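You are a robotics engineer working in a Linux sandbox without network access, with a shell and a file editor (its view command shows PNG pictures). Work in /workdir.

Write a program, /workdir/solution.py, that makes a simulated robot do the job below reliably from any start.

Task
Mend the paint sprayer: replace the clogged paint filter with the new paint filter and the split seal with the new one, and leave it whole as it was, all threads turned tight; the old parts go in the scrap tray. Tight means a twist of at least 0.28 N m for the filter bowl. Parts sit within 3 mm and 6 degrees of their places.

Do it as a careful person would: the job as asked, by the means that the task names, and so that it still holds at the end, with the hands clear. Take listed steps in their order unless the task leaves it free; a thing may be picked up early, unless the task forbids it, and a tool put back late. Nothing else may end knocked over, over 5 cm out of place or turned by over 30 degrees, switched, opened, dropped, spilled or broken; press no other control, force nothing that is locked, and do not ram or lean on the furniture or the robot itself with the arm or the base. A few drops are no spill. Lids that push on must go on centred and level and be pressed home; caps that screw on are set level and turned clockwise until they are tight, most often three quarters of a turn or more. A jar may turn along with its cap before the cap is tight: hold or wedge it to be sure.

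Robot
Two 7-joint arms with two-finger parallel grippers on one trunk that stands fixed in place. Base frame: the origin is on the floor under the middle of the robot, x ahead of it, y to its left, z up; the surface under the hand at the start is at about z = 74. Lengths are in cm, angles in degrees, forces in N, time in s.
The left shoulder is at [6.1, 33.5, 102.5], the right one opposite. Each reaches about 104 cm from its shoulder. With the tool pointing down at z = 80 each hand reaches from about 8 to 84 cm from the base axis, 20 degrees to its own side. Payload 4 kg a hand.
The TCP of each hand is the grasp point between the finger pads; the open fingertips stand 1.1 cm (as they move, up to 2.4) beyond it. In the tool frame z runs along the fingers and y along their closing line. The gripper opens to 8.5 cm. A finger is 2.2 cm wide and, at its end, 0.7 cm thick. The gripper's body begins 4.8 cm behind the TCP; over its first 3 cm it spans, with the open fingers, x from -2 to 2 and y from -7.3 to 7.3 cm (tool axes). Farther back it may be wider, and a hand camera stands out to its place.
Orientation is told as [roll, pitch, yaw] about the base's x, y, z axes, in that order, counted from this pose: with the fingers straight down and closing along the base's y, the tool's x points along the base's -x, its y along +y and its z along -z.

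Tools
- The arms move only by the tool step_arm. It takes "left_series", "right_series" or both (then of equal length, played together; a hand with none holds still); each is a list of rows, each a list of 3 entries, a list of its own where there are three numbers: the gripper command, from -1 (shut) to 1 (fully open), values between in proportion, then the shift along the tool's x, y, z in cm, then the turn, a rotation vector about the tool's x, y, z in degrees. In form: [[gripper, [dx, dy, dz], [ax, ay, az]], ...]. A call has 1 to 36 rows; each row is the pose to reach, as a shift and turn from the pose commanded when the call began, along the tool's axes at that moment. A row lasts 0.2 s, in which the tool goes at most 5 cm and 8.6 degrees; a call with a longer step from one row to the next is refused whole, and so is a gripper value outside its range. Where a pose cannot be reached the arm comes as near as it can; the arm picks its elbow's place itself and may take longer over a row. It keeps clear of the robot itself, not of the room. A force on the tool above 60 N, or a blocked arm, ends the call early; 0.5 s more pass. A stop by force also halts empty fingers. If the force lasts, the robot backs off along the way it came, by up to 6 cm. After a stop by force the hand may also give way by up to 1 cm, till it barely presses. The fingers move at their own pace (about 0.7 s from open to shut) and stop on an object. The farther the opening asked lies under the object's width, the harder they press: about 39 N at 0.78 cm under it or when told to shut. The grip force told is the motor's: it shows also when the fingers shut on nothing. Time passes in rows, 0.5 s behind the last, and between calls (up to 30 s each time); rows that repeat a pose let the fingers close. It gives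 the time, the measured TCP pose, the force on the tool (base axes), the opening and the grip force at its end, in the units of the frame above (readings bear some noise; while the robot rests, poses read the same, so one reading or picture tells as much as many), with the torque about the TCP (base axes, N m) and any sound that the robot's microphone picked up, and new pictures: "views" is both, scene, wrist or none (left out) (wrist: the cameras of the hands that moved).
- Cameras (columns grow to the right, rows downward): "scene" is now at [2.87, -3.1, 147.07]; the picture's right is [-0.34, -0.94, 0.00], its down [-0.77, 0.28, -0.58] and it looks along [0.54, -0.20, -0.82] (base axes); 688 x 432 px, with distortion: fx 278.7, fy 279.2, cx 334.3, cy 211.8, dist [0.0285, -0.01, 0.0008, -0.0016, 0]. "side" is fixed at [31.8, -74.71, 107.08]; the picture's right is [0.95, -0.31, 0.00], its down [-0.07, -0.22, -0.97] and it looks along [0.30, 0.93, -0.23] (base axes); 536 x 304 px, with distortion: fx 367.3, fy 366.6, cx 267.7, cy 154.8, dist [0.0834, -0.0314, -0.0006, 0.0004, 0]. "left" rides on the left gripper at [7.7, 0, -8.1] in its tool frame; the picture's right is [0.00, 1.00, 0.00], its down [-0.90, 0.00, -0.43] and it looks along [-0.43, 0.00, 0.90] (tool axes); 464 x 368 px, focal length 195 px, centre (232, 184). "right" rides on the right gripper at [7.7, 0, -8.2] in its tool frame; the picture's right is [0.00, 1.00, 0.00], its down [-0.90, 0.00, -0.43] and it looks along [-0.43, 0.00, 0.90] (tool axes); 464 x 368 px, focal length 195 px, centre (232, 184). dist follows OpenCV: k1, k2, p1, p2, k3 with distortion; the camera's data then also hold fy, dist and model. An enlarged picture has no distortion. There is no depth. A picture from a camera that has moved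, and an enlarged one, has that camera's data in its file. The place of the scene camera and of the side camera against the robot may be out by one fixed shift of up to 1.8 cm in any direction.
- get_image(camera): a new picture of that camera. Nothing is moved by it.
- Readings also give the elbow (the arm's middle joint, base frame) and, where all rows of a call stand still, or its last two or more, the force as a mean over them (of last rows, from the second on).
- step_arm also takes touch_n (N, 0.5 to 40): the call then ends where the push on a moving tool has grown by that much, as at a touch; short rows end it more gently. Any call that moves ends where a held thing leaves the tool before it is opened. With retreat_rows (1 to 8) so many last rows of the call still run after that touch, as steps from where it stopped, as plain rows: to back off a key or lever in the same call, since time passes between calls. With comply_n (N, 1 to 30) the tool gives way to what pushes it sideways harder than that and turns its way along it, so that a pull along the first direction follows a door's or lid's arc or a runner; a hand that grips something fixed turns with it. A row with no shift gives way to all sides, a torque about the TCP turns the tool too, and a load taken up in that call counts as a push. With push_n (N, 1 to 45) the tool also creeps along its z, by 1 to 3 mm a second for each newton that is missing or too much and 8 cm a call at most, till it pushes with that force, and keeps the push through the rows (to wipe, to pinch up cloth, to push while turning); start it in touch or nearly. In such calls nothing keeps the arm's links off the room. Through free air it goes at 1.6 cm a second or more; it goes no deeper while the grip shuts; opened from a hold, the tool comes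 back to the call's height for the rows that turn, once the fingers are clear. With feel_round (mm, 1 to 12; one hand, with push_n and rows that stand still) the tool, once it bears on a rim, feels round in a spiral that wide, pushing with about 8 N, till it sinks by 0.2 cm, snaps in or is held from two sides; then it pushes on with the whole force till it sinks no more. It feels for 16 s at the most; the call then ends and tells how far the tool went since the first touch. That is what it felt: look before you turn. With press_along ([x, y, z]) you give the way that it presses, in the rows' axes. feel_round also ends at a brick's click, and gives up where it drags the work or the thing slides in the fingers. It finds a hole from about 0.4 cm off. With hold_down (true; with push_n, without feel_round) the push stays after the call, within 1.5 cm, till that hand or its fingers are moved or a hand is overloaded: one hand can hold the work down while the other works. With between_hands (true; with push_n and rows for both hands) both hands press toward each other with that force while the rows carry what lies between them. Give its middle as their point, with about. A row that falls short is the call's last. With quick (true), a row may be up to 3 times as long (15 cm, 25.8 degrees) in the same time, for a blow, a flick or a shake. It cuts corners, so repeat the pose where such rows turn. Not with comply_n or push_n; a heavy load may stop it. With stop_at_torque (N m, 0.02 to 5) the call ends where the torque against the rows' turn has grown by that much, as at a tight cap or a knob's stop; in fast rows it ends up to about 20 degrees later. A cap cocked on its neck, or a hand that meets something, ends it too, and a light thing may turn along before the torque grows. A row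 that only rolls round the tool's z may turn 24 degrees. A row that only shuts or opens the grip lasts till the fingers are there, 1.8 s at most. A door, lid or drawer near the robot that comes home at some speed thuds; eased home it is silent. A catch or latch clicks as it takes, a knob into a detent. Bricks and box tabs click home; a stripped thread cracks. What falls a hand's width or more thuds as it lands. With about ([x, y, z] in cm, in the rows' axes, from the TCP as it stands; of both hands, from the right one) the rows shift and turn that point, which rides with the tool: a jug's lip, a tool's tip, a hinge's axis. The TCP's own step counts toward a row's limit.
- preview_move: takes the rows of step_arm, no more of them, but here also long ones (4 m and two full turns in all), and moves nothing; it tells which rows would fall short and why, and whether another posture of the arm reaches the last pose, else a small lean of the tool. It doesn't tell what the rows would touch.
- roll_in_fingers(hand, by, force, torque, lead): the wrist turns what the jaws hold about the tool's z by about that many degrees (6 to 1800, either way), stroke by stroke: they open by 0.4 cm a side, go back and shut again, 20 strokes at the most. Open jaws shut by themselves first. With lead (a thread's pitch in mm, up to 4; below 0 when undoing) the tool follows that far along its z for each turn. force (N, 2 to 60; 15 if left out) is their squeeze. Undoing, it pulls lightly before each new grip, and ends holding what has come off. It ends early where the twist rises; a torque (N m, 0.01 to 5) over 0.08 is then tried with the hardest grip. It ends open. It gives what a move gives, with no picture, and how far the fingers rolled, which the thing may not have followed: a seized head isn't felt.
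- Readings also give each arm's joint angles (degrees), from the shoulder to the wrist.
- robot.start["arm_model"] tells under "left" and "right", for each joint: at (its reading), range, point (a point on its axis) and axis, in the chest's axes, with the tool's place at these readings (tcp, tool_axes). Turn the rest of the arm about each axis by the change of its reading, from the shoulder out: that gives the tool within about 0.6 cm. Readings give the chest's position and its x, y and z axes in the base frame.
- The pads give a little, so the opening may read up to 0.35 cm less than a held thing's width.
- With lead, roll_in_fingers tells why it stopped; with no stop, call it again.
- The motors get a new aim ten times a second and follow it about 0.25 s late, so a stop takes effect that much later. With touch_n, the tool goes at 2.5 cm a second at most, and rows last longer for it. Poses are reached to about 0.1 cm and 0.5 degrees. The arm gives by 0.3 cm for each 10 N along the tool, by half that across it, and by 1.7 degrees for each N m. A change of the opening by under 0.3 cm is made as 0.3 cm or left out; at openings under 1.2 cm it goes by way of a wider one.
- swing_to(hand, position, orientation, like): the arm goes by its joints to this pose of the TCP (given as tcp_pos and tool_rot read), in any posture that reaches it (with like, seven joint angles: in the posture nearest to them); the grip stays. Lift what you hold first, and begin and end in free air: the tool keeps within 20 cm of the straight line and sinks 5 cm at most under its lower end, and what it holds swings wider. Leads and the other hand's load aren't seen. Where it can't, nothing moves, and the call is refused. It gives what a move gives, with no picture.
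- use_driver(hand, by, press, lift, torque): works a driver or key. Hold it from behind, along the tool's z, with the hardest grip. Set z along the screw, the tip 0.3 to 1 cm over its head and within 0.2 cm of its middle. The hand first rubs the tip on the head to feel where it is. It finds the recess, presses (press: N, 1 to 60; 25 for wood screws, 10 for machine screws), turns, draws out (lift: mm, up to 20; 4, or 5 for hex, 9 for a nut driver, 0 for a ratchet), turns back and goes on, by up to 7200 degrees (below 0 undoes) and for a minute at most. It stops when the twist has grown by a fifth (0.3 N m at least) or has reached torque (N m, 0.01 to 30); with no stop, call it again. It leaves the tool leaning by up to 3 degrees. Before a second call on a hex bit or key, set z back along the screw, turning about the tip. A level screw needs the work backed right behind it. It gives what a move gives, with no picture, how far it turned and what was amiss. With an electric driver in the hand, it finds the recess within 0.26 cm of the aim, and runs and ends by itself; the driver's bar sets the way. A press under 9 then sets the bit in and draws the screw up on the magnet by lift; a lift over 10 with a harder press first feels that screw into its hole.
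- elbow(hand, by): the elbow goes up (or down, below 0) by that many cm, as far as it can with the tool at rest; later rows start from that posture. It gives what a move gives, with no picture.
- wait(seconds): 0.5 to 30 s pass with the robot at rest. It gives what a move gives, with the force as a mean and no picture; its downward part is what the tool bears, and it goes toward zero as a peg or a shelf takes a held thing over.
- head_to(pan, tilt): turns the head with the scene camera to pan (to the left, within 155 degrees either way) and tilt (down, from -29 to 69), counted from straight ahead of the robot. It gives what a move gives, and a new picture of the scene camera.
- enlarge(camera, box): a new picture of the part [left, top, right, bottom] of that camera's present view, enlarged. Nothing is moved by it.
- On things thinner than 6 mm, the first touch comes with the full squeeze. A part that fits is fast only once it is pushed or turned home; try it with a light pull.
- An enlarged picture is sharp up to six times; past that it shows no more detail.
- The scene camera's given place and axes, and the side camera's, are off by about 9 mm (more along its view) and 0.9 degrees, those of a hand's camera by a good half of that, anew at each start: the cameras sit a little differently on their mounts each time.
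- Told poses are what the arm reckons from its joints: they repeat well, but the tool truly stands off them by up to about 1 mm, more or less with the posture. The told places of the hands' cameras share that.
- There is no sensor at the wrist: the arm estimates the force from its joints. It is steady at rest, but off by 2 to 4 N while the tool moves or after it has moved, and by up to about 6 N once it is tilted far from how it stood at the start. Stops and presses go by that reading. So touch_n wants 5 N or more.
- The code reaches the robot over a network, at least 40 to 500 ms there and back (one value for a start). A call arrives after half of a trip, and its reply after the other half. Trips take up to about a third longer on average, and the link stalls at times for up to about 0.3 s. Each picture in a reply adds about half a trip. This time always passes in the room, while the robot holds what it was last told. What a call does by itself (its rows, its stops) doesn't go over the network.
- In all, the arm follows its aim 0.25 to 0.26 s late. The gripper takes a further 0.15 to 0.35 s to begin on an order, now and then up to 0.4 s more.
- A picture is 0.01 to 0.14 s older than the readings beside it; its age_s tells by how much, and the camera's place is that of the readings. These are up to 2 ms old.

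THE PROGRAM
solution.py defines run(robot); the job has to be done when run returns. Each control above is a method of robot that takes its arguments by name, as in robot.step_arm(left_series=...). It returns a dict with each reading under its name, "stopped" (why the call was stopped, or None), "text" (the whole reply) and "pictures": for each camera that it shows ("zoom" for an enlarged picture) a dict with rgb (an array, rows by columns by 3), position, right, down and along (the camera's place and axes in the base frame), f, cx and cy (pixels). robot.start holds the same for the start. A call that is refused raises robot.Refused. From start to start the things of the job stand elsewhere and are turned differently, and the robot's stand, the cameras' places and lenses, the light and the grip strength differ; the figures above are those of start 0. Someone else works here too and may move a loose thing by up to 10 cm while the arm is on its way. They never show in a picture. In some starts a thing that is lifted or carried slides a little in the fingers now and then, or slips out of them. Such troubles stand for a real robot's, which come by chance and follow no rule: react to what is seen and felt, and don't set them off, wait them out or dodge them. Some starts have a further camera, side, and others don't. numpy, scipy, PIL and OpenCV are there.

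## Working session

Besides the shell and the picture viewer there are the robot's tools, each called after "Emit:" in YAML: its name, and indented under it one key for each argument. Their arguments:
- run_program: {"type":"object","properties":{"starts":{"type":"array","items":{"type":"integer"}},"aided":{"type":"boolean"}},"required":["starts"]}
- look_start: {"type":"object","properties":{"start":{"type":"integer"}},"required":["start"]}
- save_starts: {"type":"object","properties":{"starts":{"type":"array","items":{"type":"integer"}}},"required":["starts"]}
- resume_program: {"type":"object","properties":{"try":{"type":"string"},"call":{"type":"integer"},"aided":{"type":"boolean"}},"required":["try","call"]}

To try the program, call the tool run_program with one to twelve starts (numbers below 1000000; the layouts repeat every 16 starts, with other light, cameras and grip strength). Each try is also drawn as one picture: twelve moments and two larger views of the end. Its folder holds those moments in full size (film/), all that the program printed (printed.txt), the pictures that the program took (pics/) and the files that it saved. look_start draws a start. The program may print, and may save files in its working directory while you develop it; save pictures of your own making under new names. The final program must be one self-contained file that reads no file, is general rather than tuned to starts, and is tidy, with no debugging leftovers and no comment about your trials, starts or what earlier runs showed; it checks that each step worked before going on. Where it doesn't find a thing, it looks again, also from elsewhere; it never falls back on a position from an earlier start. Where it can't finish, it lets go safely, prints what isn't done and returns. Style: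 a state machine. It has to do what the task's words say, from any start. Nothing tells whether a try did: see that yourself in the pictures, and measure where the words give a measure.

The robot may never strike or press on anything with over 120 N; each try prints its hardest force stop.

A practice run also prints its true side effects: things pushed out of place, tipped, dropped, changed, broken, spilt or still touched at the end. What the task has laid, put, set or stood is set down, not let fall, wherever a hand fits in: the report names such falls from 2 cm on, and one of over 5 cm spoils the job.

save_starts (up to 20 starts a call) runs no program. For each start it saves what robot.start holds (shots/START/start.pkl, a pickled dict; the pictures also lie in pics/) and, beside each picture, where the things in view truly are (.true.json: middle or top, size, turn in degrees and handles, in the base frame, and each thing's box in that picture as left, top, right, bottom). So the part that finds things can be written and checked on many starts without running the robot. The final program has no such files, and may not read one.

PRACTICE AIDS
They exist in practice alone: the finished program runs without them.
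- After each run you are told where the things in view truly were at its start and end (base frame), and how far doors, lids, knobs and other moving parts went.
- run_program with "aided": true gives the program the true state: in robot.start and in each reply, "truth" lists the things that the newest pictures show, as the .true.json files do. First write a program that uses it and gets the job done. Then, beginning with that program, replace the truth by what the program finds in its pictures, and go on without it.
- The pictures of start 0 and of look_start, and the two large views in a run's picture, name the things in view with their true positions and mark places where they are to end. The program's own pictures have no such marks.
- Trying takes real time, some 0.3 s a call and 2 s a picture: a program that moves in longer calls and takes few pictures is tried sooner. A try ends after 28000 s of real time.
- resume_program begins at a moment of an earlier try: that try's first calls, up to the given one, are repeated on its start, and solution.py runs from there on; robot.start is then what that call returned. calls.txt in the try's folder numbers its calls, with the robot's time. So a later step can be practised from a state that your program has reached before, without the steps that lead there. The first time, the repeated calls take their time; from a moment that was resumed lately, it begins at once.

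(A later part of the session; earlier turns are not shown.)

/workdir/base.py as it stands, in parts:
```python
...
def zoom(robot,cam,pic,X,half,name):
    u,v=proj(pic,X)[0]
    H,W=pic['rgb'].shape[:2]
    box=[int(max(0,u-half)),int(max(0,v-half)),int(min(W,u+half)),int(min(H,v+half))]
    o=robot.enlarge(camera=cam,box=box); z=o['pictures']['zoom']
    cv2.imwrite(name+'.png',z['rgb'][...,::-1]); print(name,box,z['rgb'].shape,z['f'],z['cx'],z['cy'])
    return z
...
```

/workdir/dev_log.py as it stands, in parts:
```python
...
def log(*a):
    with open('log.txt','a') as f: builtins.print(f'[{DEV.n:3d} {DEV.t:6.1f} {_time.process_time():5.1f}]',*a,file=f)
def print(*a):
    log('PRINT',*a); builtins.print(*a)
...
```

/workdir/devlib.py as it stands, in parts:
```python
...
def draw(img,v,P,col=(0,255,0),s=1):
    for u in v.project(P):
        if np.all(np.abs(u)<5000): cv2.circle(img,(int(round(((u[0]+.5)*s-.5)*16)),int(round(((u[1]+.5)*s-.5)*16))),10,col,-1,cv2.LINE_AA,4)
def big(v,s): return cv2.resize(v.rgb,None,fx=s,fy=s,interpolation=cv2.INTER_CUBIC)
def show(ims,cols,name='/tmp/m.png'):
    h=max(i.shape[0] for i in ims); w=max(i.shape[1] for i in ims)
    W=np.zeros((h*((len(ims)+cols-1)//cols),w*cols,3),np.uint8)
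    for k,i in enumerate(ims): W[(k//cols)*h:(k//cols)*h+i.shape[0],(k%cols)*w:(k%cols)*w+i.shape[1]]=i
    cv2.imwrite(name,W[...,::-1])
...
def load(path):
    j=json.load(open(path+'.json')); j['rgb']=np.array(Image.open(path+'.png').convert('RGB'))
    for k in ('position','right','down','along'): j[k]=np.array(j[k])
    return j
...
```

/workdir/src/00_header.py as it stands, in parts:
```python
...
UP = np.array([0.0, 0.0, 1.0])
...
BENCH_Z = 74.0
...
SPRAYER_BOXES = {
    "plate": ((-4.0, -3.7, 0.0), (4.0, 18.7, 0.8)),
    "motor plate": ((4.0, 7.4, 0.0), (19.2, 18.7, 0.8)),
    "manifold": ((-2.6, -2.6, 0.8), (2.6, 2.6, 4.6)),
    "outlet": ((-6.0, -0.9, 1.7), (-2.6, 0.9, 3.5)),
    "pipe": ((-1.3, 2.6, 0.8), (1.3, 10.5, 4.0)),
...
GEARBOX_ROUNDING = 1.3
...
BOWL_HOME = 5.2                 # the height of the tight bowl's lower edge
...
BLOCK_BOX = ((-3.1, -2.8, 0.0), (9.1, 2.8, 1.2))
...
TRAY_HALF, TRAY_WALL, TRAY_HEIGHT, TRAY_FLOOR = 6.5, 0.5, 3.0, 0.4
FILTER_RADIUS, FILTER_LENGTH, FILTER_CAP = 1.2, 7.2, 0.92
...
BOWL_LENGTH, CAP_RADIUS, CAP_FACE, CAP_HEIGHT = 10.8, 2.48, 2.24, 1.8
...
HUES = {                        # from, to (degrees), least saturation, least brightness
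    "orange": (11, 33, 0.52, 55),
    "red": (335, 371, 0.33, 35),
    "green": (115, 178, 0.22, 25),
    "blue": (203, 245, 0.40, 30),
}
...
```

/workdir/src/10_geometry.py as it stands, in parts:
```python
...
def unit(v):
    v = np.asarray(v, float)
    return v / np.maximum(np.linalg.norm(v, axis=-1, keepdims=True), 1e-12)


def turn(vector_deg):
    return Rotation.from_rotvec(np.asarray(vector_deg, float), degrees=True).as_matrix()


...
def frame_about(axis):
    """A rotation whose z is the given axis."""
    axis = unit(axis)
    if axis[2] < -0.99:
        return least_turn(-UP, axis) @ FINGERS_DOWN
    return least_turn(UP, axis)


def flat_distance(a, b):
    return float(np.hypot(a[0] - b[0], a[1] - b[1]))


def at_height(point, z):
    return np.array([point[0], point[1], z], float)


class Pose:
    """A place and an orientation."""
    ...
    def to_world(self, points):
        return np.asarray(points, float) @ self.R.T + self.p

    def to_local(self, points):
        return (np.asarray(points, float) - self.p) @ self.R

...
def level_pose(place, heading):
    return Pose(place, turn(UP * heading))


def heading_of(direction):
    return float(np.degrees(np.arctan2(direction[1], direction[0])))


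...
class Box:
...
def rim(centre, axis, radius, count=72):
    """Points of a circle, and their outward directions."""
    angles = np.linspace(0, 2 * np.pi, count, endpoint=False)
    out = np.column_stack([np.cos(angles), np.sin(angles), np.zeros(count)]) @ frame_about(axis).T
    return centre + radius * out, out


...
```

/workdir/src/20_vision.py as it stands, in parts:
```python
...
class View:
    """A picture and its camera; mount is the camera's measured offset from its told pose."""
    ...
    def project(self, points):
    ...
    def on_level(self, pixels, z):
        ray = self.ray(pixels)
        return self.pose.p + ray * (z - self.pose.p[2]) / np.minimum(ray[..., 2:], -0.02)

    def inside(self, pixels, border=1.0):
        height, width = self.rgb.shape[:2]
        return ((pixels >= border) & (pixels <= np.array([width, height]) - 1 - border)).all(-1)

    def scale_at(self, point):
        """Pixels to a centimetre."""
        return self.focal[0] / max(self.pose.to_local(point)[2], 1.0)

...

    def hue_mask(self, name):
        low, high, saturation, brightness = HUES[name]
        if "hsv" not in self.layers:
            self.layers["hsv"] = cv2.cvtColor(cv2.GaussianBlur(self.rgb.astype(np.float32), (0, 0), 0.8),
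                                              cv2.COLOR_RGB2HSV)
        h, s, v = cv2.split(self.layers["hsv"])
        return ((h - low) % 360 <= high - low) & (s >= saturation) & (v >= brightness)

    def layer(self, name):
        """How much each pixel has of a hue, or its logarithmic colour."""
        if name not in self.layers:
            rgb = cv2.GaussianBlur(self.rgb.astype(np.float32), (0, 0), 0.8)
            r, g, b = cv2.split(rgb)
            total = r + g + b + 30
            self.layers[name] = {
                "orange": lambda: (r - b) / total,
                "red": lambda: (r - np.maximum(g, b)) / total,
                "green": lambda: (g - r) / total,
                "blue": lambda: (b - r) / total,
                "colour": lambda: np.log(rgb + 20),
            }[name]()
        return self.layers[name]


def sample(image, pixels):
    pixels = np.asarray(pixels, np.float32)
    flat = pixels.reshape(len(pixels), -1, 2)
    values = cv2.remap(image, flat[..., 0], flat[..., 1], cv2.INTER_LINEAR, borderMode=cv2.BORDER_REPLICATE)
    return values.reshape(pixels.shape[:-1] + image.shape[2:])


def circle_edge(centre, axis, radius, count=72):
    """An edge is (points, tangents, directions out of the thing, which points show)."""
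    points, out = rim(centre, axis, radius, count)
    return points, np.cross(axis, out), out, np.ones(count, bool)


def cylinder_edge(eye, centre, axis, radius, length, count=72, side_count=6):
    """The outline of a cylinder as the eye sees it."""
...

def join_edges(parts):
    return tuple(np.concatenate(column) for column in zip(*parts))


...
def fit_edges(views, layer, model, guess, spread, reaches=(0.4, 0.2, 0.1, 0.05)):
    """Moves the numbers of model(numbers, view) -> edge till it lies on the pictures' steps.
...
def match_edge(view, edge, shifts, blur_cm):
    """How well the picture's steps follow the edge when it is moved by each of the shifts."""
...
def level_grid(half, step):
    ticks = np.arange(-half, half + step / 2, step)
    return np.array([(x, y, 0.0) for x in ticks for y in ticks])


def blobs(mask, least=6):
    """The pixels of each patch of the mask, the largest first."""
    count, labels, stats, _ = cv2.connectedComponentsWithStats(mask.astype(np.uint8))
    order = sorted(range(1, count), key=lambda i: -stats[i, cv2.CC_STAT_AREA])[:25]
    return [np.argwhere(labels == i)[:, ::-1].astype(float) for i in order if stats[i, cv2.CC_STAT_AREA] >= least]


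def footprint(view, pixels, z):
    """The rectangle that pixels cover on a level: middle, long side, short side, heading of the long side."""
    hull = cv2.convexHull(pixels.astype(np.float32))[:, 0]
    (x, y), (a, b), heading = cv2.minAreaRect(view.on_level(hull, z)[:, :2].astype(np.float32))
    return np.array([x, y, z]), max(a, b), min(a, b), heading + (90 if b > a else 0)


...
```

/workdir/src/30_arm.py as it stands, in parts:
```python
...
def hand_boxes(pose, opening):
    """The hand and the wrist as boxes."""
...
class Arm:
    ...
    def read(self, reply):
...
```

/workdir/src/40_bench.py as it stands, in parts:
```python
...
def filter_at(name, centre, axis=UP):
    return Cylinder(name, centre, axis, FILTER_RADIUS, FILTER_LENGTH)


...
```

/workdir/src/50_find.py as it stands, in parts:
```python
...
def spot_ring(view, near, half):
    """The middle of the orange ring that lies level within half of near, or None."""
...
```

Emit:
run_program:
  starts: [0,1,2,3,5,6,7,8,12,13,27,46]
  aided: true

```text
start 0: the program ran to its end; ended at 93 s after 47 calls; force stops 0; side effects: none; picture: runs/017_start0/film.png
truly, at the start (base frame, cm): new seal middle [66.5, -7.5, 76.6], turned 180.0 degrees; new paint filter middle [60.7, -2.3, 77.6], turned 95.0 degrees; filter bowl middle [59.0, 5.0, 84.6], turned -90.0 degrees; scrap tray top [50.8, -17.5, 74.4], turned -93.0 degrees; scrap tray middle [50.8, -17.5, 75.5], turned -93.0 degrees; tub of joint compound middle [52.0, -57.0, 93.5], turned -76.0 degrees
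truly, at the end (base frame, cm): new seal middle [66.5, -7.5, 76.6], turned 180.0 degrees; new paint filter middle [60.7, -2.3, 77.6], turned 95.0 degrees; filter bowl middle [59.0, 5.0, 84.6], turned -90.0 degrees; scrap tray top [50.8, -17.5, 74.4], turned -93.0 degrees; tub of joint compound middle [52.0, -57.0, 93.5], turned -76.0 degrees; countertop sample middle [55.0, 39.5, 74.9], turned 3.0 degrees; brown mailer right front ear middle [49.8, 57.7, 74.1], turned to -0.0 degrees (shut 90.0, open 0.0)
truly, parts that move: brown mailer right front ear turns from 90 (shut) to 0 (open) degrees: -0 at the start, -0 to -0 on the way, -0 at the end; brown mailer right inner wall turns from 90 (shut) to 0 (open) degrees: 0 at the start, 0 to 0 on the way, 0 at the end

start 1: the program ran to its end; ended at 91 s after 48 calls; force stops 0; side effects: none; picture: runs/017_start1/film.png
truly, at the start (base frame, cm): new seal middle [66.5, -7.5, 76.6], turned 180.0 degrees; new paint filter middle [65.7, 1.5, 77.6], turned -12.0 degrees; filter bowl middle [59.0, 5.0, 84.6], turned -90.0 degrees; scrap tray top [51.6, -6.8, 74.4], turned -175.0 degrees; scrap tray middle [51.6, -6.8, 75.5], turned -175.0 degrees; countertop sample middle [55.0, 39.5, 74.9], turned 3.0 degrees
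truly, at the end (base frame, cm): new seal middle [66.5, -7.5, 76.6], turned 180.0 degrees; new paint filter middle [65.7, 1.5, 77.6], turned -12.0 degrees; filter bowl middle [59.0, 5.0, 84.6], turned -90.0 degrees; scrap tray top [51.6, -6.8, 74.4], turned -175.0 degrees; tub of joint compound middle [52.0, -57.0, 93.5], turned -76.0 degrees; countertop sample middle [55.0, 39.5, 74.9], turned 3.0 degrees; brown mailer right front ear middle [49.8, 57.7, 74.1], turned to -0.0 degrees (shut 90.0, open 0.0)
truly, parts that move: brown mailer right front ear turns from 90 (shut) to 0 (open) degrees: -0 at the start, -0 to -0 on the way, -0 at the end

start 2: the program ran to its end; ended at 82 s after 48 calls; force stops 0; side effects: none; picture: runs/017_start2/film.png
truly, at the start (base frame, cm): new seal middle [66.5, -2.5, 76.6], turned 180.0 degrees; new paint filter middle [75.7, -11.0, 77.6], turned -57.0 degrees; filter bowl middle [59.0, 10.0, 84.6], turned -90.0 degrees; scrap tray top [71.1, 11.4, 74.4], turned 90.0 degrees
truly, at the end (base frame, cm): new seal middle [66.5, -2.5, 76.6], turned 180.0 degrees; new paint filter middle [75.7, -11.0, 77.6], turned -57.0 degrees; filter bowl middle [59.0, 10.0, 84.6], turned -90.0 degrees; scrap tray top [71.1, 11.4, 74.4], turned 90.0 degrees; tub of joint compound middle [52.0, -52.0, 93.5], turned -76.0 degrees; cup of water middle [51.0, -72.0, 93.5], turned -86.0 degrees; countertop sample middle [55.0, 44.5, 74.9], turned 3.0 degrees

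start 3: the program ran to its end; ended at 78 s after 46 calls; force stops 0; side effects: none; picture: runs/017_start3/film.png
truly, at the start (base frame, cm): new seal middle [66.5, -12.5, 76.6], turned 180.0 degrees; new paint filter middle [75.6, -0.6, 77.6], turned 28.0 degrees; filter bowl middle [59.0, 0.0, 84.6], turned -90.0 degrees; scrap tray top [61.3, -25.3, 74.4], turned -122.0 degrees; scrap tray middle [61.3, -25.3, 75.5], turned -122.0 degrees; countertop sample middle [55.0, 34.5, 74.9], turned 3.0 degrees
truly, at the end (base frame, cm): new seal middle [66.5, -12.5, 76.6], turned 180.0 degrees; new paint filter middle [75.6, -0.6, 77.6], turned 28.0 degrees; filter bowl middle [59.0, 0.0, 84.6], turned -90.0 degrees; scrap tray top [61.3, -25.3, 74.4], turned -122.0 degrees; tub of joint compound middle [52.0, -62.0, 93.5], turned -76.0 degrees; brown mailer right front ear middle [49.8, 52.7, 74.1], turned to -0.0 degrees (shut 90.0, open 0.0); countertop sample middle [55.0, 34.5, 74.9], turned 3.0 degrees
truly, parts that move: brown mailer right front ear turns from 90 (shut) to 0 (open) degrees: -0 at the start, -0 to -0 on the way, -0 at the end; brown mailer right inner wall turns from 90 (shut) to 0 (open) degrees: 0 at the start, 0 to 0 on the way, 0 at the end

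start 5: the program ran to its end; ended at 89 s after 47 calls; force stops 0; side effects: none; picture: runs/017_start5/film.png
truly, at the start (base frame, cm): new seal middle [66.5, -12.5, 76.6], turned -180.0 degrees; new paint filter middle [51.5, 1.6, 77.6], turned -99.0 degrees; filter bowl middle [59.0, 0.0, 84.6], turned -90.0 degrees; scrap tray top [53.2, -11.6, 74.4], turned -98.0 degrees; countertop sample middle [55.0, 34.5, 74.9], turned 3.0 degrees; scrap tray middle [53.2, -11.6, 75.5], turned -98.0 degrees
truly, at the end (base frame, cm): new seal middle [66.5, -12.5, 76.6], turned -180.0 degrees; new paint filter middle [51.5, 1.6, 77.6], turned -99.0 degrees; filter bowl middle [59.0, 0.0, 84.6], turned -90.0 degrees; scrap tray top [53.2, -11.6, 74.4], turned -98.0 degrees; tub of joint compound middle [52.0, -62.0, 93.5], turned -76.0 degrees; brown mailer right front ear middle [49.7, 52.8, 74.1], turned to -0.0 degrees (shut 90.0, open 0.0); countertop sample middle [55.0, 34.5, 74.9], turned 3.0 degrees
truly, parts that move: brown mailer right front ear turns from 90 (shut) to 0 (open) degrees: -0 at the start, -0 to -0 on the way, -0 at the end

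start 6: the program ran to its end; ended at 77 s after 47 calls; force stops 0; side effects: none; picture: runs/017_start6/film.png
truly, at the start (base frame, cm): new seal middle [66.5, -7.5, 76.6], turned 180.0 degrees; new paint filter middle [80.3, -13.0, 77.6], turned -85.0 degrees; filter bowl middle [59.0, 5.0, 84.6], turned -90.0 degrees; scrap tray top [52.3, -10.0, 74.4], turned -84.0 degrees; scrap tray middle [52.3, -10.0, 75.5], turned -84.0 degrees; tub of joint compound middle [52.0, -57.0, 93.5], turned -76.0 degrees
truly, at the end (base frame, cm): new seal middle [66.5, -7.5, 76.6], turned 180.0 degrees; new paint filter middle [80.3, -13.0, 77.6], turned -85.0 degrees; filter bowl middle [59.0, 5.0, 84.6], turned -90.0 degrees; scrap tray top [52.3, -10.0, 74.4], turned -84.0 degrees; tub of joint compound middle [52.0, -57.0, 93.5], turned -76.0 degrees; countertop sample middle [55.0, 39.5, 74.9], turned 3.0 degrees; brown mailer right front ear middle [49.8, 57.7, 74.1], turned to -0.0 degrees (shut 90.0, open 0.0)
truly, parts that move: brown mailer right front ear turns from 90 (shut) to 0 (open) degrees: -0 at the start, -0 to -0 on the way, -0 at the end; brown mailer right inner wall turns from 90 (shut) to 0 (open) degrees: 0 at the start, 0 to 0 on the way, 0 at the end

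start 7: the program ran to its end; ended at 80 s after 46 calls; force stops 0; side effects: none; picture: runs/017_start7/film.png
truly, at the start (base frame, cm): new seal middle [66.5, 12.5, 76.6], turned 180.0 degrees; new paint filter middle [56.6, 32.3, 78.4], turned -32.0 degrees; filter bowl middle [59.0, 25.0, 84.6], turned -90.0 degrees; scrap tray top [53.7, 9.0, 74.4], turned -122.0 degrees; scrap tray middle [53.7, 9.0, 75.5], turned -122.0 degrees; tub of joint compound middle [52.0, -37.0, 93.5], turned -76.0 degrees; countertop sample middle [55.0, 59.5, 74.9], turned 3.0 degrees
truly, at the end (base frame, cm): new seal middle [66.5, 12.5, 76.6], turned 180.0 degrees; new paint filter middle [56.6, 32.3, 78.4], turned -32.0 degrees; filter bowl middle [59.0, 25.0, 84.6], turned -90.0 degrees; scrap tray top [53.7, 9.0, 74.4], turned -122.0 degrees; tub of joint compound middle [52.0, -37.0, 93.5], turned -76.0 degrees; cup of water middle [51.0, -57.0, 93.5], turned -86.0 degrees
truly, parts that move: brown mailer right inner wall turns from 90 (shut) to 0 (open) degrees: 0 at the start, 0 to 0 on the way, 0 at the end

start 8: the program ran to its end; ended at 78 s after 47 calls; force stops 0; side effects: none; picture: runs/017_start8/film.png
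truly, at the start (base frame, cm): new seal middle [66.5, -7.5, 76.6], turned 180.0 degrees; new paint filter middle [75.9, -10.2, 78.8], turned -151.0 degrees; filter bowl middle [59.0, 5.0, 84.6], turned -90.0 degrees; scrap tray top [53.9, -11.3, 74.4], turned -109.0 degrees; scrap tray middle [53.9, -11.3, 75.5], turned -109.0 degrees; tub of joint compound middle [52.0, -57.0, 93.5], turned -76.0 degrees
truly, at the end (base frame, cm): new seal middle [66.5, -7.5, 76.6], turned 180.0 degrees; new paint filter middle [75.9, -10.2, 78.8], turned -151.0 degrees; filter bowl middle [59.0, 5.0, 84.6], turned -90.0 degrees; scrap tray top [53.9, -11.3, 74.4], turned -109.0 degrees; tub of joint compound middle [52.0, -57.0, 93.5], turned -76.0 degrees; countertop sample middle [55.0, 39.5, 74.9], turned 3.0 degrees; brown mailer right front ear middle [49.8, 57.7, 74.1], turned to -0.0 degrees (shut 90.0, open 0.0)
truly, parts that move: brown mailer right front ear turns from 90 (shut) to 0 (open) degrees: -0 at the start, -0 to -0 on the way, -0 at the end; brown mailer right inner wall turns from 90 (shut) to 0 (open) degrees: 0 at the start, 0 to 0 on the way, 0 at the end

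start 12: the program ran to its end; ended at 79 s after 47 calls; force stops 0; side effects: none; picture: runs/017_start12/film.png
truly, at the start (base frame, cm): new seal middle [66.5, -12.5, 76.6], turned 180.0 degrees; new paint filter middle [66.0, 4.1, 77.6], turned -125.0 degrees; filter bowl middle [59.0, 0.0, 84.6], turned -90.0 degrees; scrap tray top [52.1, -20.4, 74.4], turned -78.0 degrees; scrap tray middle [52.1, -20.4, 75.5], turned -78.0 degrees; countertop sample middle [55.0, 34.5, 74.9], turned 3.0 degrees
truly, at the end (base frame, cm): new seal middle [66.5, -12.5, 76.6], turned 180.0 degrees; new paint filter middle [66.0, 4.1, 77.6], turned -125.0 degrees; filter bowl middle [59.0, 0.0, 84.6], turned -90.0 degrees; scrap tray top [52.1, -20.4, 74.4], turned -78.0 degrees; tub of joint compound middle [52.0, -62.0, 93.5], turned -76.0 degrees; brown mailer right front ear middle [49.8, 52.7, 74.1], turned to -0.0 degrees (shut 90.0, open 0.0); countertop sample middle [55.0, 34.5, 74.9], turned 3.0 degrees
truly, parts that move: brown mailer right front ear turns from 90 (shut) to 0 (open) degrees: -0 at the start, -0 to -0 on the way, -0 at the end; brown mailer right inner wall turns from 90 (shut) to 0 (open) degrees: 0 at the start, 0 to 0 on the way, 0 at the end; brown mailer right wall top turns from 90 (shut) to 0 (open) degrees: 0 at the start, 0 to 0 on the way, 0 at the end

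start 13: the program ran to its end; ended at 79 s after 46 calls; force stops 0; side effects: none; picture: runs/017_start13/film.png
truly, at the start (base frame, cm): new seal middle [71.5, -2.5, 76.6], turned 180.0 degrees; new paint filter middle [71.7, -11.1, 77.6], turned 119.0 degrees; filter bowl middle [64.0, 10.0, 84.6], turned -90.0 degrees; scrap tray top [58.0, -11.3, 74.4], turned -110.0 degrees
truly, at the end (base frame, cm): new seal middle [71.5, -2.5, 76.6], turned 180.0 degrees; new paint filter middle [71.7, -11.1, 77.6], turned 119.0 degrees; filter bowl middle [64.0, 10.0, 84.6], turned -90.0 degrees; scrap tray top [58.0, -11.3, 74.4], turned -110.0 degrees; tub of joint compound middle [57.0, -52.0, 93.5], turned -76.0 degrees; cup of water middle [56.0, -72.0, 93.5], turned -86.0 degrees

start 27: the program ran to its end; ended at 69 s after 46 calls; force stops 0; side effects: none; picture: runs/017_start27/film.png
truly, at the start (base frame, cm): new seal middle [66.5, -2.5, 76.6], turned 180.0 degrees; new paint filter middle [70.9, 2.5, 77.6], turned -135.0 degrees; filter bowl middle [59.0, 10.0, 84.6], turned -90.0 degrees; scrap tray top [54.3, -2.3, 74.4], turned -112.0 degrees; scrap tray middle [54.3, -2.3, 75.5], turned -112.0 degrees; tub of joint compound middle [52.0, -52.0, 93.5], turned -76.0 degrees
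truly, at the end (base frame, cm): new seal middle [66.5, -2.5, 76.6], turned 180.0 degrees; new paint filter middle [70.9, 2.5, 77.6], turned -135.0 degrees; filter bowl middle [59.0, 10.0, 84.6], turned -90.0 degrees; scrap tray top [54.3, -2.3, 74.4], turned -112.0 degrees; tub of joint compound middle [52.0, -52.0, 93.5], turned -76.0 degrees; cup of water middle [51.0, -72.0, 93.5], turned -86.0 degrees; countertop sample middle [55.0, 44.5, 74.9], turned 3.0 degrees
truly, parts that move: brown mailer right inner wall turns from 90 (shut) to 0 (open) degrees: 0 at the start, 0 to 0 on the way, 0 at the end

start 46: the program ran to its end; ended at 86 s after 46 calls; force stops 0; side effects: none; picture: runs/017_start46/film.png
truly, at the start (base frame, cm): new seal middle [66.5, -7.5, 76.6], turned -180.0 degrees; new paint filter middle [67.7, -15.0, 77.6], turned -88.0 degrees; filter bowl middle [59.0, 5.0, 84.6], turned -90.0 degrees; scrap tray top [54.4, -8.5, 74.4], turned -105.0 degrees; countertop sample middle [55.0, 39.5, 74.9], turned 3.0 degrees
truly, at the end (base frame, cm): new seal middle [66.5, -7.5, 76.6], turned -180.0 degrees; new paint filter middle [67.7, -15.0, 77.6], turned -88.0 degrees; filter bowl middle [59.0, 5.0, 84.6], turned -90.0 degrees; scrap tray top [54.4, -8.5, 74.4], turned -105.0 degrees; tub of joint compound middle [52.0, -57.0, 93.5], turned -76.0 degrees; countertop sample middle [55.0, 39.5, 74.9], turned 3.0 degrees; brown mailer right front ear middle [49.7, 57.8, 74.1], turned to -0.0 degrees (shut 90.0, open 0.0)
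truly, parts that move: brown mailer right front ear turns from 90 (shut) to 0 (open) degrees: -0 at the start, -0 to -0 on the way, -0 at the end; brown mailer right inner wall turns from 90 (shut) to 0 (open) degrees: 0 at the start, 0 to 0 on the way, 0 at the end
```

```bash
cd /workdir && for d in runs/017_start*; do echo $d $(grep -h "MOUNT\|no view\|step_arm\|None" $d/log.txt | sed 's/^\[[^]]*\]//; s/MOUNT \[[^]]*\]//; s/\[[ 01.9]*\]$//' | cut -c1-150); done; grep -v "ring\|mount" runs/017_start13/log.txt | cut -c20-110 | sed -n 5,24p
cat >> devlib.py <<'E'

def views_of_run(d, tag=None):
    """Views of a run, rebuilt with their mounts."""
    js=[(f[:-5],json.load(open(f))) for f in sorted(glob.glob(d+'/pics/*.json')) if 'true' not in f and 'scene' not in f and 'side' not in f]
    out=[]; k=0
    for l in open(d+'/views.jsonl'):
        r=json.loads(l)
        while k<len(js) and not (np.allclose(js[k][1]['position'],r['pos'],atol=.02) and abs(js[k][1]['f']-r['f'])<.2 and not js[k][0].endswith(('000_left','000_right'))): k+=1
        if k==len(js): break
        name=js[k][0]; k+=1
        if tag and tag not in r['tag']: continue
        v=View(load(name),np.array(r['mount'])); v.tool=Pose(*r['tool']); v.hand=hand_boxes(v.tool,r['opening']); v.blockers=list(v.hand); v.r=r; v.name=name; v.truth=r['truth']
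        out.append(v)
    return out
def crop(img,u,half):
    x,y=int(u[0]),int(u[1]); p=cv2.copyMakeBorder(img,half,half,half,half,0); return p[max(y,0):max(y,0)+2*half,max(x,0):max(x,0)+2*half]
def small(im,s): return cv2.resize(im,None,fx=s,fy=s,interpolation=cv2.INTER_AREA)
RUNS=['runs/016_start4']+sorted(glob.glob('runs/017_start*'),key=lambda d:int(d.split('start')[1]))
E
python - <<'E'
from devlib import *
ims=[]
for d in RUNS:
    V=views_of_run(d); n=[i for i,v in enumerate(V) if v.focal[0]<215 ]
    ims.append(small(V[-4 if 0 else 7].rgb,.55))
    ims.append(small(V[-2].rgb,.55))
show(ims,7)
E
```

```text
runs/017_start0 err [0.03 0.07 0.13] [0.97 0.99 1. 1. 1. 1. ] err [-0.04 0.11 0.18] [1. 1. 1. 0.97 1. 1. ]
runs/017_start1 err [0.03 0.06 0.16] [0.91 1. 0.97 1. 1. 0.93] err [-0.01 0. 0.05] [0.84 1. 0.99 1. 1. 1. ]
runs/017_start12 err [-0.04 -0.16 0.06] [1. 0.96 1. 0.97 1. 0.99] err [ 0. -0.04 0.08] [1. 1. 0.97 1. 1. 1. ]
runs/017_start13 err [-0.08 -0.02 0.02] [1. 1. 1. 1. 0.83 1. ] err [-0.02 -0.01 0.03] [0.99 0.98 1. 1. 1. 1. ]
runs/017_start2 err [-0.02 0.05 -0.05] [0.97 1. 1. 0.97 1. 1. ] err [-0.1 0.02 0.06] [1. 0.49 0.64 0.96 0.89 1. ]
runs/017_start27 err [ 0.07 -0.13 -0.01] [1. 0.94 0.99 0.89 1. 1. ] err [ 0. -0.11 0. ] [0.9 0.96 1. 0.99 0.97 0.86]
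runs/017_start3 err [-0.07 -0.22 0.09] err [-0.04 -0.09 0.04]
runs/017_start46 err [0.06 0.09 0.04] [0.97 1. 1. 0.97 1. 1. ] err [ 0.11 -0.01 0.04] [1. 0.57 0.92 0.93 1. 1. ]
runs/017_start5 err [-0.04 0.06 0.13] [1. 1. 1. 1. 1. 0.94] err [ 0.19 -0.01 -0.05] [1. 0.96 0.97 0.99 1. 1. ]
runs/017_start6 err [-0.19 -0.06 0.02] err [-0.08 -0.01 0.04] [1. 1. 0.92 0.97 1. 1. ]
runs/017_start7 err [-0.06 -0.01 0.04] [1. 1. 0.99 0.86 1. 1. ] err [-0.01 0.02 -0.03] [1. 1. 0.97 1. 0.91 1. ]
runs/017_start8 err [ 0.14 -0.03 0.05] [0.97 0.94 1. 0.83 1. 0.99] err [0.02 0.02 0.05] [1. 1. 1. 0.97 0.28 1. ]
right [ 77.61   1.95 101.09] [ 14. -24.   0.] -30 -128.0 [   3.4    63.71 -120.85] [ 0.14 -
right [61.06 -9.13 99.47] [-14.  -0.   0.] -30 -126.2 [   4.74   97.09 -116.38] [-0.04  0.0
right [ 60.96 -11.78 102.48] [-14. -24.   0.] -60 -89.0 [ 15.57  67.21 -68.12] [ 0.03 -0.08
right [69.65 -2.38 97.48] [  7. -12.   0.] -90 -72.7 [  5.56  72.   -59.51] [-0.02  0.05 -0
right [64.6   0.25 99.29] [28. -0.  0.] -180 2.8 [ 7.67 71.02 16.54] [ 0.03 -0.05  0.03]
right [65.16  5.74 95.7 ] [-14. -24.   0.] 150 59.6 [ 4.73 79.57 83.46] [-0.06  0.02  0.05]
MOUNT [-0.59 -0.16  0.13 -0.06 -0.37 -0.49] err [-0.08 -0.02  0.02] [1.   1.   1.   1.   0.
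overview 12 0.0 [ 53.21   5.6  117.86] [ 14. -24.   0.] 180 26.7 [ 0.11 -0.06  0.05]
tray 84 0.15 [ 50.88 -10.03  97.88] [-14.   0.   0.] 150 42.2 [-0.04 -0.06 -0.05]
filter 152 0.01 [ 63.93 -13.54  98.89] [-14.   0.   0.] -180 9.9 [ 0.05  0.1  -0.  ]
block 58 0.0 [68.51 -4.14 97.19] [ -7. -12.   0.] 180 18.0 [-0.01  0.05  0.01]
left [75.13 -6.47 99.28] [-14. -24.   0.] 60 93.7 [ 4.14 60.32 84.84] [ 0.15  0.04 -0.04]
left [71.84  5.14 99.34] [ 14. -24.   0.] 120 34.6 [ 5.42 75.54 17.25] [0.07 0.07 0.02]
left [56.62 -3.91 97.54] [-28.   0.   0.] 150 25.2 [13.78 58.36 10.49] [-0.07  0.01  0.04]
left [60.85 -2.   95.62] [-14. -24.   0.] 150 18.8 [ 19.08  35.09 -19.4 ] [ 0.07  0.01 -0.0
left [60.07  6.26 98.65] [14.  0.  0.] -180 -17.7 [  4.3   98.14 -36.1 ] [-0.06  0.02  0.05
left [65.86 -1.36 97.01] [  7. -12.   0.] -120 -80.0 [  3.42  85.69 -99.96] [ 0.02 -0.05  0
MOUNT [-0.12 -0.49  0.84 -0.24  0.26  0.15] err [-0.02 -0.01  0.03] [0.99 0.98 1.   1.   1.
sprayer 43 0.0 [ 59.93  12.18 112.83] [ -7. -12.   0.] -150 -34.1 [ 0.    0.09 -0.09]
cap 99 0.0 [57.96  8.85 97.98] [ -7. -12.   0.] -180 -4.0 [ 0.06 -0.07  0.06]
```

View /tmp/m.png

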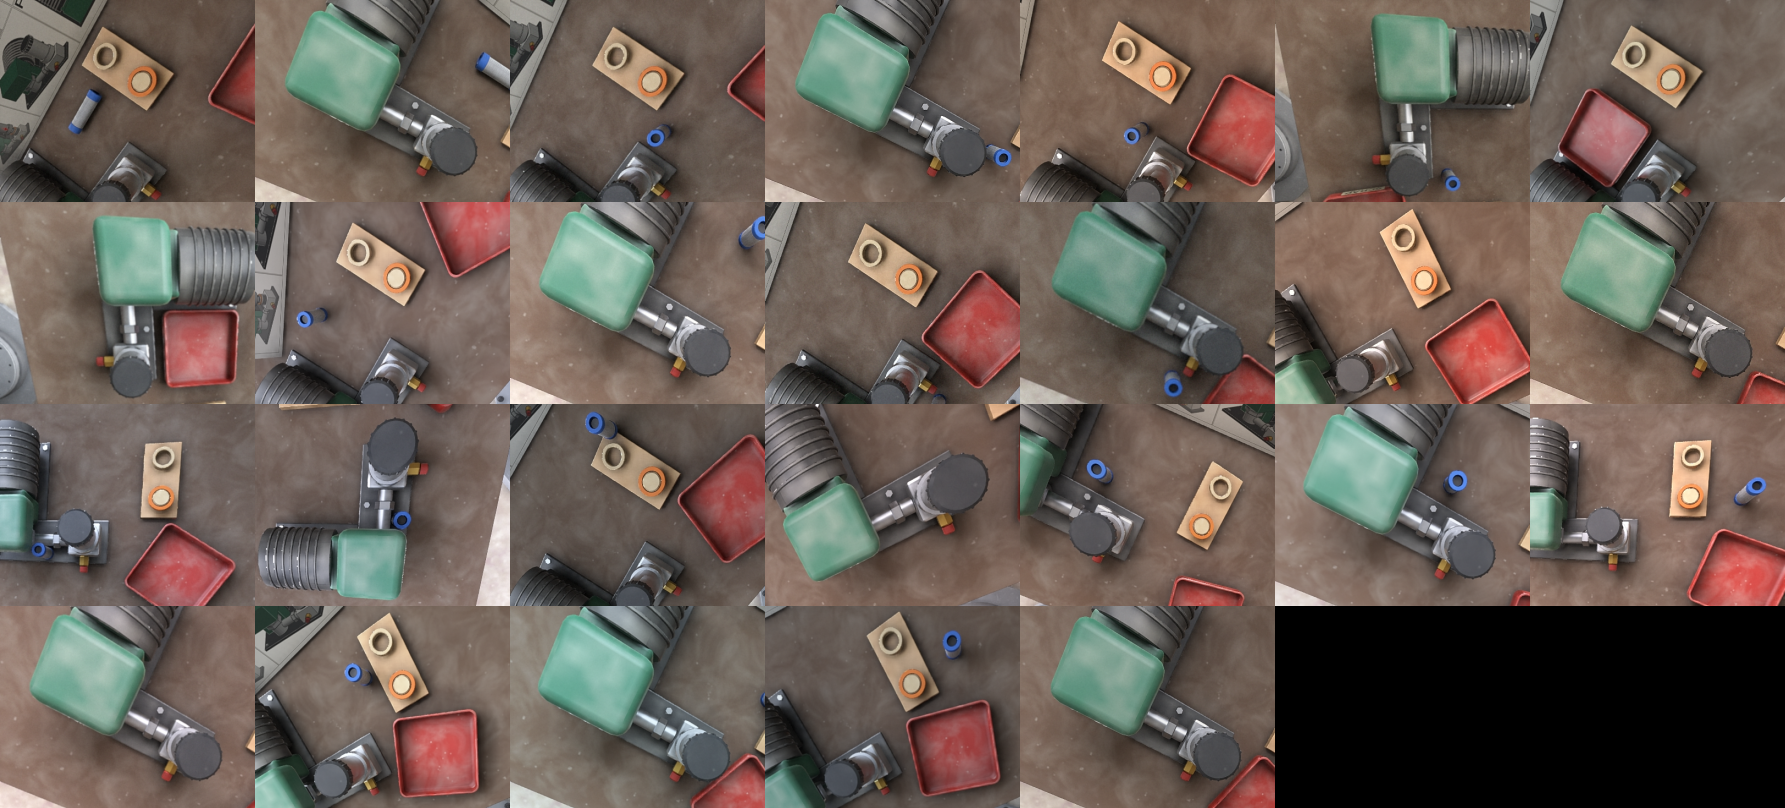

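```bash
cd /workdir && python - <<'E'
p='/workdir/src/20_vision.py'; s=open(p).read()
s=s.replace('''def join_edges(parts):''','''def box_edge(eye, box, rounding=0.1):
    """The outline of a box with rounded edges as the eye sees it."""
    eye, core, parts = box.pose.to_local(eye), box.half - rounding, []
    for k, pair in itertools.product(range(3), itertools.product((1, -1), repeat=2)):
        along, signs = np.eye(3)[k], np.insert(pair, k, 0)
        across = eye * (1 - along) - core * signs
        near = min(rounding / np.linalg.norm(across), 1.0)
        aside = np.cross(along, unit(across))
        out = near * unit(across) + np.sqrt(1 - near ** 2) * aside * np.sign(aside @ signs)
        count = int(3 * core[k])
        points = core * signs + rounding * out + np.linspace(-0.8, 0.8, count)[:, None] * core[k] * along
        parts.append((box.pose.to_world(points), np.tile(box.pose.R[:, k], (count, 1)),
                      np.tile(box.pose.R @ out, (count, 1)), np.full(count, (out * signs).min() > -0.02)))
    return join_edges(parts)


def join_edges(parts):''')
old=s[s.index("    def hue_mask(self"):s.index("    def layer(self")]
s=s.replace(old,'''    def patches(self, hue):
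        return blobs(self.hue_mask(hue))

    def hue_mask(self, name):
        low, high, saturation, brightness = HUES[name]
        if "hsv" not in self.layers:
            self.layers["hsv"] = cv2.cvtColor(cv2.GaussianBlur(self.rgb.astype(np.float32), (0, 0), 1.0),
                                              cv2.COLOR_RGB2HSV)
        h, s, v = cv2.split(self.layers["hsv"])
        return ((h - low) % 360 <= high - low) & (s >= saturation) & (v >= brightness)

''')
open(p,'w').write(s)
p='/workdir/src/00_header.py'; s=open(p).read()
s=s.replace('''    "orange": (11, 33, 0.52, 55),\n''','').replace('(115, 178, 0.22, 25)','(105, 180, 0.13, 25)').replace('(335, 371, 0.33, 35)','(335, 370, 0.33, 35)')
open(p,'w').write(s)
E
cat > src/52_find2.py <<'E'
def spot_gearboxes(view):
    """The middles of the green patches that have the gearbox's size, the best first."""
    found = []
    for patch in view.patches("green"):
        middle, long, short, heading = footprint(view, patch, BENCH_Z + 10.5)
        filled = len(patch) / max(cv2.contourArea(cv2.convexHull(patch.astype(np.float32))), 1)
        if 7.0 < short and long < 19.0 and filled > 0.6:
            found.append((abs(short - 9.5) + 3 * (1 - filled), middle, heading))
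    return [entry[1:] for entry in sorted(found, key=lambda entry: entry[0])]


def fit_level_box(view, layer, pose, corners, rounding, reaches):
    """A level box's pose fitted near a guess, and the share of its outline that the picture bears out."""
    def pose_of(x):
        return level_pose([x[0], x[1], pose.p[2]], x[2])

    numbers, shares = fit_edges([view], layer, lambda x, _: box_edge(view.pose.p, Box("", pose_of(x), *corners), rounding),
                                [*pose.p[:2], heading_of(pose.R[:, 0])], [3.0, 3.0, 15.0], reaches)
    return pose_of(numbers), shares[0]


def cap_edge(top):
    return join_edges([circle_edge(top, UP, CAP_FACE, 48)])


def find_cap(view, near, half):
    """The middle of the upright bowl's top, sought level within half of near, and how well it shows."""
    shifts = level_grid(half, 0.15)
    scores = match_edge(view, circle_edge(near - UP * 0.2, UP, CAP_RADIUS - 0.1, 48), shifts, 0.1)
    return near + shifts[scores.argmax()], scores.max()


def find_sprayer(view):
    """The pose of the sprayer, with its bowl on, from a view from above; or None."""
    corners = np.array(SPRAYER_BOXES["gearbox"])
    best = 0.0, None
    for middle, heading in spot_gearboxes(view)[:2]:
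        for quarter in range(4):
            R = turn(UP * (heading + 90 * quarter))
            guess = Pose(at_height(middle - R @ corners.mean(0), BENCH_Z), R)
            pose, share = fit_level_box(view, "green", guess, corners, GEARBOX_ROUNDING, (1.5, 0.7, 0.3))
            top, score = find_cap(view, pose.p + UP * (BOWL_HOME + BOWL_LENGTH), 1.2)
            log(quarter, round(share,2), round(score,2))
            if share > 0.4 and score > best[0]:
                swing = heading_of(pose.to_world(corners.mean(0)) - top) - heading_of(corners.mean(0))
                best = score, level_pose(at_height(top, BENCH_Z), swing)
    return best[1] if best[0] > 0.2 else None


def find_block(view, ring):
    """The pose of the block on whose peg the ring lies, or None."""
    top = np.array([(x, y, BLOCK_BOX[1][2]) for x in np.arange(3.0, 8.6, 0.5) for y in (-2.3, -1.9, 1.9, 2.3)])
    poses = [level_pose(at_height(ring, BENCH_Z), heading) for heading in range(0, 360, 4)]
    pixels = view.project(np.array([pose.to_world(top) for pose in poses]))
    brightness = np.where(view.inside(pixels), sample(view.layer("colour")[..., 1], pixels), 0).mean(1)
    pose, share = fit_level_box(view, "colour", poses[brightness.argmax()], BLOCK_BOX, 0.05, (0.5, 0.2))
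    return pose if share > 0.45 and flat_distance(pose.p, ring) < 0.8 else None


def spot_tray(view):
    """A rough pose of the red tray, or None."""
    for patch in view.patches("red")[:3]:
        middle, long, short, heading = footprint(view, patch, BENCH_Z + TRAY_HEIGHT - 0.7)
        if 8.0 < short and 11.0 < long < 20.0:
            return level_pose(at_height(middle, BENCH_Z), heading)
    return None


def find_tray(view):
    guess = spot_tray(view)
    if guess is None:
        return None
    corners = (-TRAY_HALF, -TRAY_HALF, 0), (TRAY_HALF, TRAY_HALF, TRAY_HEIGHT)
    pose, share = fit_level_box(view, "red", guess, corners, 0.2, (1.5, 0.7, 0.3))
    return pose if share > 0.55 else None


def filter_edge(eye, part):
    """The edges of the filter's two coloured caps."""
    parts = []
    for end in (1, -1):
        axis = end * part.axis
        points, tangents, out, _ = circle_edge(part.end(end) - axis * FILTER_CAP, axis, FILTER_RADIUS - 0.02, 48)
        parts.append((points, tangents, 0.2 * out - axis, np.sum(unit(eye - points) * out, 1) > 0.1))
        points, tangents, out, shown = cylinder_edge(eye, part.end(end) - axis * (FILTER_CAP + FILTER_BEVEL) / 2, axis,
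                                                     FILTER_RADIUS - 0.02, FILTER_CAP - FILTER_BEVEL, 48, 5)
        parts.append((points, tangents, out, shown & ((points - part.end(end)) @ axis > 0.02 - FILTER_CAP)))
    return join_edges(parts)


def measure_filter(views, part, spread, reaches=(0.4, 0.2, 0.1, 0.05)):
    """The new filter fitted near a guess, and the least share of its edges that a view bears out.

    spread is for its place and its tilt."""
    side = frame_about(part.axis)[:, :2]

    def part_of(x):
        return filter_at(part.name, x[:3], turn(side @ x[3:]) @ part.axis)

    numbers, shares = fit_edges(views, "blue", lambda x, view: filter_edge(view.pose.p, part_of(x)),
                                [*part.centre, 0, 0], spread, reaches)
    return part_of(numbers), shares.min()


def find_filter(view):
    """The new filter, standing or lying, from the blue patches of its caps; or None."""
    patches = [patch for patch in view.patches("blue")[:5]
               if len(patch) > 0.25 * view.scale_at(view.on_level(patch[0], BENCH_Z)) ** 2]
    guesses = []
    for patch in patches:
        corners = cv2.convexHull(patch.astype(np.float32))[:, 0]
        middle = cv2.minEnclosingCircle(corners)[0]
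        top = view.on_level(middle, BENCH_Z + FILTER_LENGTH)
        guesses.append(filter_at("new filter", top - UP * (FILTER_LENGTH - FILTER_CAP) / 2))
    for one, other in itertools.combinations(patches, 2):
        a, b = (view.on_level(patch.mean(0), BENCH_Z + FILTER_RADIUS + 0.3) for patch in (one, other))
        if abs(flat_distance(a, b) - (FILTER_LENGTH - FILTER_CAP)) < 1.2:
            guesses.append(filter_at("new filter", at_height((a + b) / 2, BENCH_Z + FILTER_RADIUS), b - a))
    fits = [measure_filter([view], guess, [1, 1, 0.5, 0.5, 0.5] if guess.axis[2] > 0.5 else [1, 1, 0.2, 5, 5],
                           (0.6, 0.3, 0.15, 0.08)) for guess in guesses]
    log([(p.centre,round(s,2)) for p,s in fits])
    part, share = max(fits, key=lambda fit: fit[1], default=(None, 0))
    return part if share > 0.45 else None


E
sed -i 's/^FILTER_RADIUS, FILTER_LENGTH, FILTER_CAP = .*/FILTER_RADIUS, FILTER_LENGTH, FILTER_CAP, FILTER_BEVEL = 1.2, 7.2, 0.92, 0.05/' src/00_header.py
echo 'log=print' >> devlib.py
cat > t2.py <<'E'
from devlib import *
import devlib
devlib.log=lambda *a:None
for d in RUNS:
    V=views_of_run(d); T=V[-1].truth; b=np.array(T['filter bowl']['centre']); ring=np.array(T['new seal']['centre'])
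    sc=View(load(sorted(glob.glob(d+'/pics/*scene.png'))[1][:-4])); z1,z2=[View(load(f[:-4])) for f in sorted(glob.glob(d+'/pics/*zoom.png'))[:2]]
    g=spot_gearboxes(sc); t=spot_tray(sc); t1=spot_tray(z1)
    r=spot_ring(z1,at_height(g[0][0],76.85),30)
    print(d[9:],'gear',[np.round(m-b-[1.6,13.2,0])[:2] for m,h in g],'ring',None if r is None else (r-ring)[:2],'tray',*[None if x is None else np.round(x.p-T['scrap tray']['centre'])[:2] for x in(t,t1)],end=' | ')
    over,overz,tray,filt,block=V[6:11]; spr,cap=V[-2:]
    s=find_sprayer(spr); print('spr',None if s is None else ((s.p-b)[:2],round(heading_of(s.R[:,0]),1)),end=' ')
    s=find_block(block,ring); print('blk',None if s is None else ((s.p-ring)[:2],round(heading_of(s.R[:,0]),1)),end=' ')
    s=find_tray(tray); print('tray',None if s is None else ((s.p-T['scrap tray']['centre'])[:2],round((heading_of(s.R[:,0])-T['scrap tray']['yaw']+45)%90-45,1)))
    print('     filter',*[None if f is None else f.centre-T['new paint filter']['centre'] for f in map(find_filter,(over,overz,filt))], 'cap',find_cap(cap,at_height(b,90),1)[0]-at_height(b,90))
E
time python t2.py
```

```text
start4 gear [array([1., 2.]), array([46.,  2.])] ring [1.15 1.91] tray [1. 2.] [1. 2.] | spr (array([0.11, 0.24]), 0.1) blk (array([-0.02, -0.2 ]), -0.1) tray (array([-0.21, -0.  ]), 0.2)
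     filter [ 0.08 -0.04 -0.02] [-0.02  0.02 -0.12] [-0.11 -0.03  0.25] cap [ 0.05 -0.25  0.  ]
start0 gear [array([-0.,  1.]), array([51.,  2.])] ring [0.37 1.08] tray [0. 1.] [1. 1.] | spr (array([-0.01,  0.47]), -0.0) blk (array([ 0.14, -0.18]), -0.0) tray (array([-0.09,  0.05]), -0.3)
     filter [-0.01 -0.13  0.74] [-0.01 -0.11  0.92] [0.05 0.08 0.35] cap [0.05 0.05 0.  ]
start1 gear [array([0., 0.]), array([56.,  6.])] ring [1.07 0.4 ] tray [1. 0.] [1. 0.] | spr (array([0.12, 0.32]), 0.1) blk (array([ 0.12, -0.14]), -0.0) tray (array([-0.02, -0.01]), 0.4)
     filter [-0.06 -0.16  0.65] [-0.01 -0.02  0.49] [0.03 0.07 0.37] cap [0.05 0.2  0.  ]
start2 gear [array([0., 0.]), array([54.,  2.])] ring [1.1  0.12] tray [1. 0.] [1. 0.] | spr (array([0.03, 0.3 ]), -0.0) blk (array([ 0.1 , -0.17]), 0.1) tray (array([-0.13, -0.01]), 0.2)
     filter [-0.2   0.18  0.73] None [-0.02  0.04  0.24] cap [0.05 0.05 0.  ]
start3 gear [array([ 1., -1.]), array([51., -5.])] ring [ 1.28 -2.14] tray [ 1. -2.] [2. 0.] | spr (array([0.06, 0.14]), 0.2) blk None tray (array([-0.07, -0.29]), 0.3)
     filter [-0.29 -0.43  0.76] [-0.14 -0.24  0.29] [-0.02 -0.23  0.45] cap [ 0.05 -0.25  0.  ]
start5 gear [array([0., 1.]), array([54., -8.])] ring [0.97 1.61] tray [1. 1.] [1. 1.] | spr (array([0.28, 0.31]), -0.2) blk (array([ 0.09, -0.15]), 0.0) tray (array([-0.21, -0.04]), 0.3)
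     filter [ 0.1  -0.14  0.63] None [0.01 0.06 0.37] cap [0.35 0.05 0.  ]
start6 gear [array([-0.,  3.]), array([55., -5.])] ring [-0.03  2.43] tray [-0.  2.] [-0.  2.] | spr (array([0.2 , 0.07]), 0.9) blk (array([-0.08, -0.23]), 0.0) tray (array([-0.28,  0.01]), -0.5)
     filter [-0.42  0.08  0.52] None [-0.18 -0.04  0.16] cap [ 0.05 -0.1   0.  ]
start7 gear [array([-2., -2.]), array([56.,  2.])] ring [0.63 0.26] tray [0. 0.] [0. 0.] | spr (array([0.2, 0.1]), 0.6) blk (array([0.01, 0.19]), 0.0) tray (array([-0.14, -0.12]), -0.3)
     filter [-0.31  0.03 -0.08] [-0.14  0.04 -0.  ] [-0.07 -0.03  0.25] cap [0.2  0.05 0.  ]
start8 gear [array([-2.,  1.])] ring [-0.78  0.75] tray [-1.  1.] [-1.  1.] | spr (array([0.17, 0.3 ]), 0.0) blk (array([0.23, 0.2 ]), 0.0) tray (array([ 0.19, -0.11]), -0.0)
     filter [ 0.44  0.06 -0.51] [ 0.44  0.05 -0.43] [ 0.15 -0.05  0.04] cap [ 0.05 -0.1   0.  ]
start12 gear [array([-1.,  1.])] ring [-0.65  1.  ] tray [-1.  1.] [-0.  1.] | spr (array([ 0.12, -0.15]), 0.6) blk None tray (array([-0.17, -0.25]), 0.3)
     filter [ 0.   -0.37  0.75] [-0.04 -0.36  0.93] [-0.01 -0.15  0.37] cap [0.2  0.05 0.  ]
start13 gear [array([-3., -0.])] ring [-2.02  0.55] tray [-2.  1.] [-2.  1.] | spr (array([0.1 , 0.34]), 0.2) blk (array([ 0.01, -0.22]), -0.1) tray (array([-0.06, -0.1 ]), 0.3)
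     filter [-0.23  0.1   0.66] [-0.1  -0.09  0.23] [-0.08 -0.    0.31] cap [0.2  0.05 0.  ]
start27 gear [array([-2., -1.]), array([41.,  4.])] ring [-1.33 -0.38] tray [-1. -0.] [-1. -0.] | spr (array([0.14, 0.23]), 0.1) blk None tray (array([ 0.07, -0.23]), -0.6)
     filter [-0.09 -0.38  0.66] [ 0.04 -0.25  0.32] [ 0.09 -0.13  0.35] cap [ 0.2 -0.1  0. ]
start46 gear [array([2., 1.]), array([61.,  4.])] ring [4.23 1.36] tray [4. 1.] [4. 1.] | spr (array([0.27, 0.22]), 0.3) blk (array([ 0.17, -0.16]), 0.0) tray (array([-0.  ,  0.17]), -0.6)
     filter [-0.06  0.16  0.7 ] [-0.05  0.11  0.57] [0.08 0.06 0.34] cap [0.2  0.05 0.  ]
real	0m22.329s
user	0m21.214s
sys	0m0.295s
```

```bash
cd /workdir && cat > t3.py <<'E'
from devlib import *
import devlib
devlib.log=lambda *a:None
ims=[]
for d in [RUNS[k] for k in (0,1,4,8)]:
    V=views_of_run(d); T=V[-1].truth; b=np.array(T['filter bowl']['centre']); ring=np.array(T['new seal']['centre'])
    over,overz,tray,filt,block=V[6:11]; spr,cap=V[-2:]
    im=block.rgb.copy(); e=box_edge(block.pose.p,Box('',level_pose(at_height(ring,74),0),*BLOCK_BOX),.05); draw(im,block,e[0][e[3]]); ims.append(im)
    f=find_filter(filt); im=big(filt,2); e=filter_edge(filt.pose.p,f); draw(im,filt,e[0][e[3]],s=2); u=filt.project(f.centre)*2; ims.append(crop(im,u,200)[16:-16])
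    im=big(cap,1.5); t=at_height(b,90); draw(im,cap,rim(t,UP,2.24,36)[0],s=1.5); draw(im,cap,rim(t-[0,0,.3],UP,2.48,36)[0],(255,0,0),s=1.5); ims.append(crop(im,cap.project(t)*1.5,184))
show([small(i,.9) for i in ims],3)
E
python t3.py
```

```text
(no output)
```

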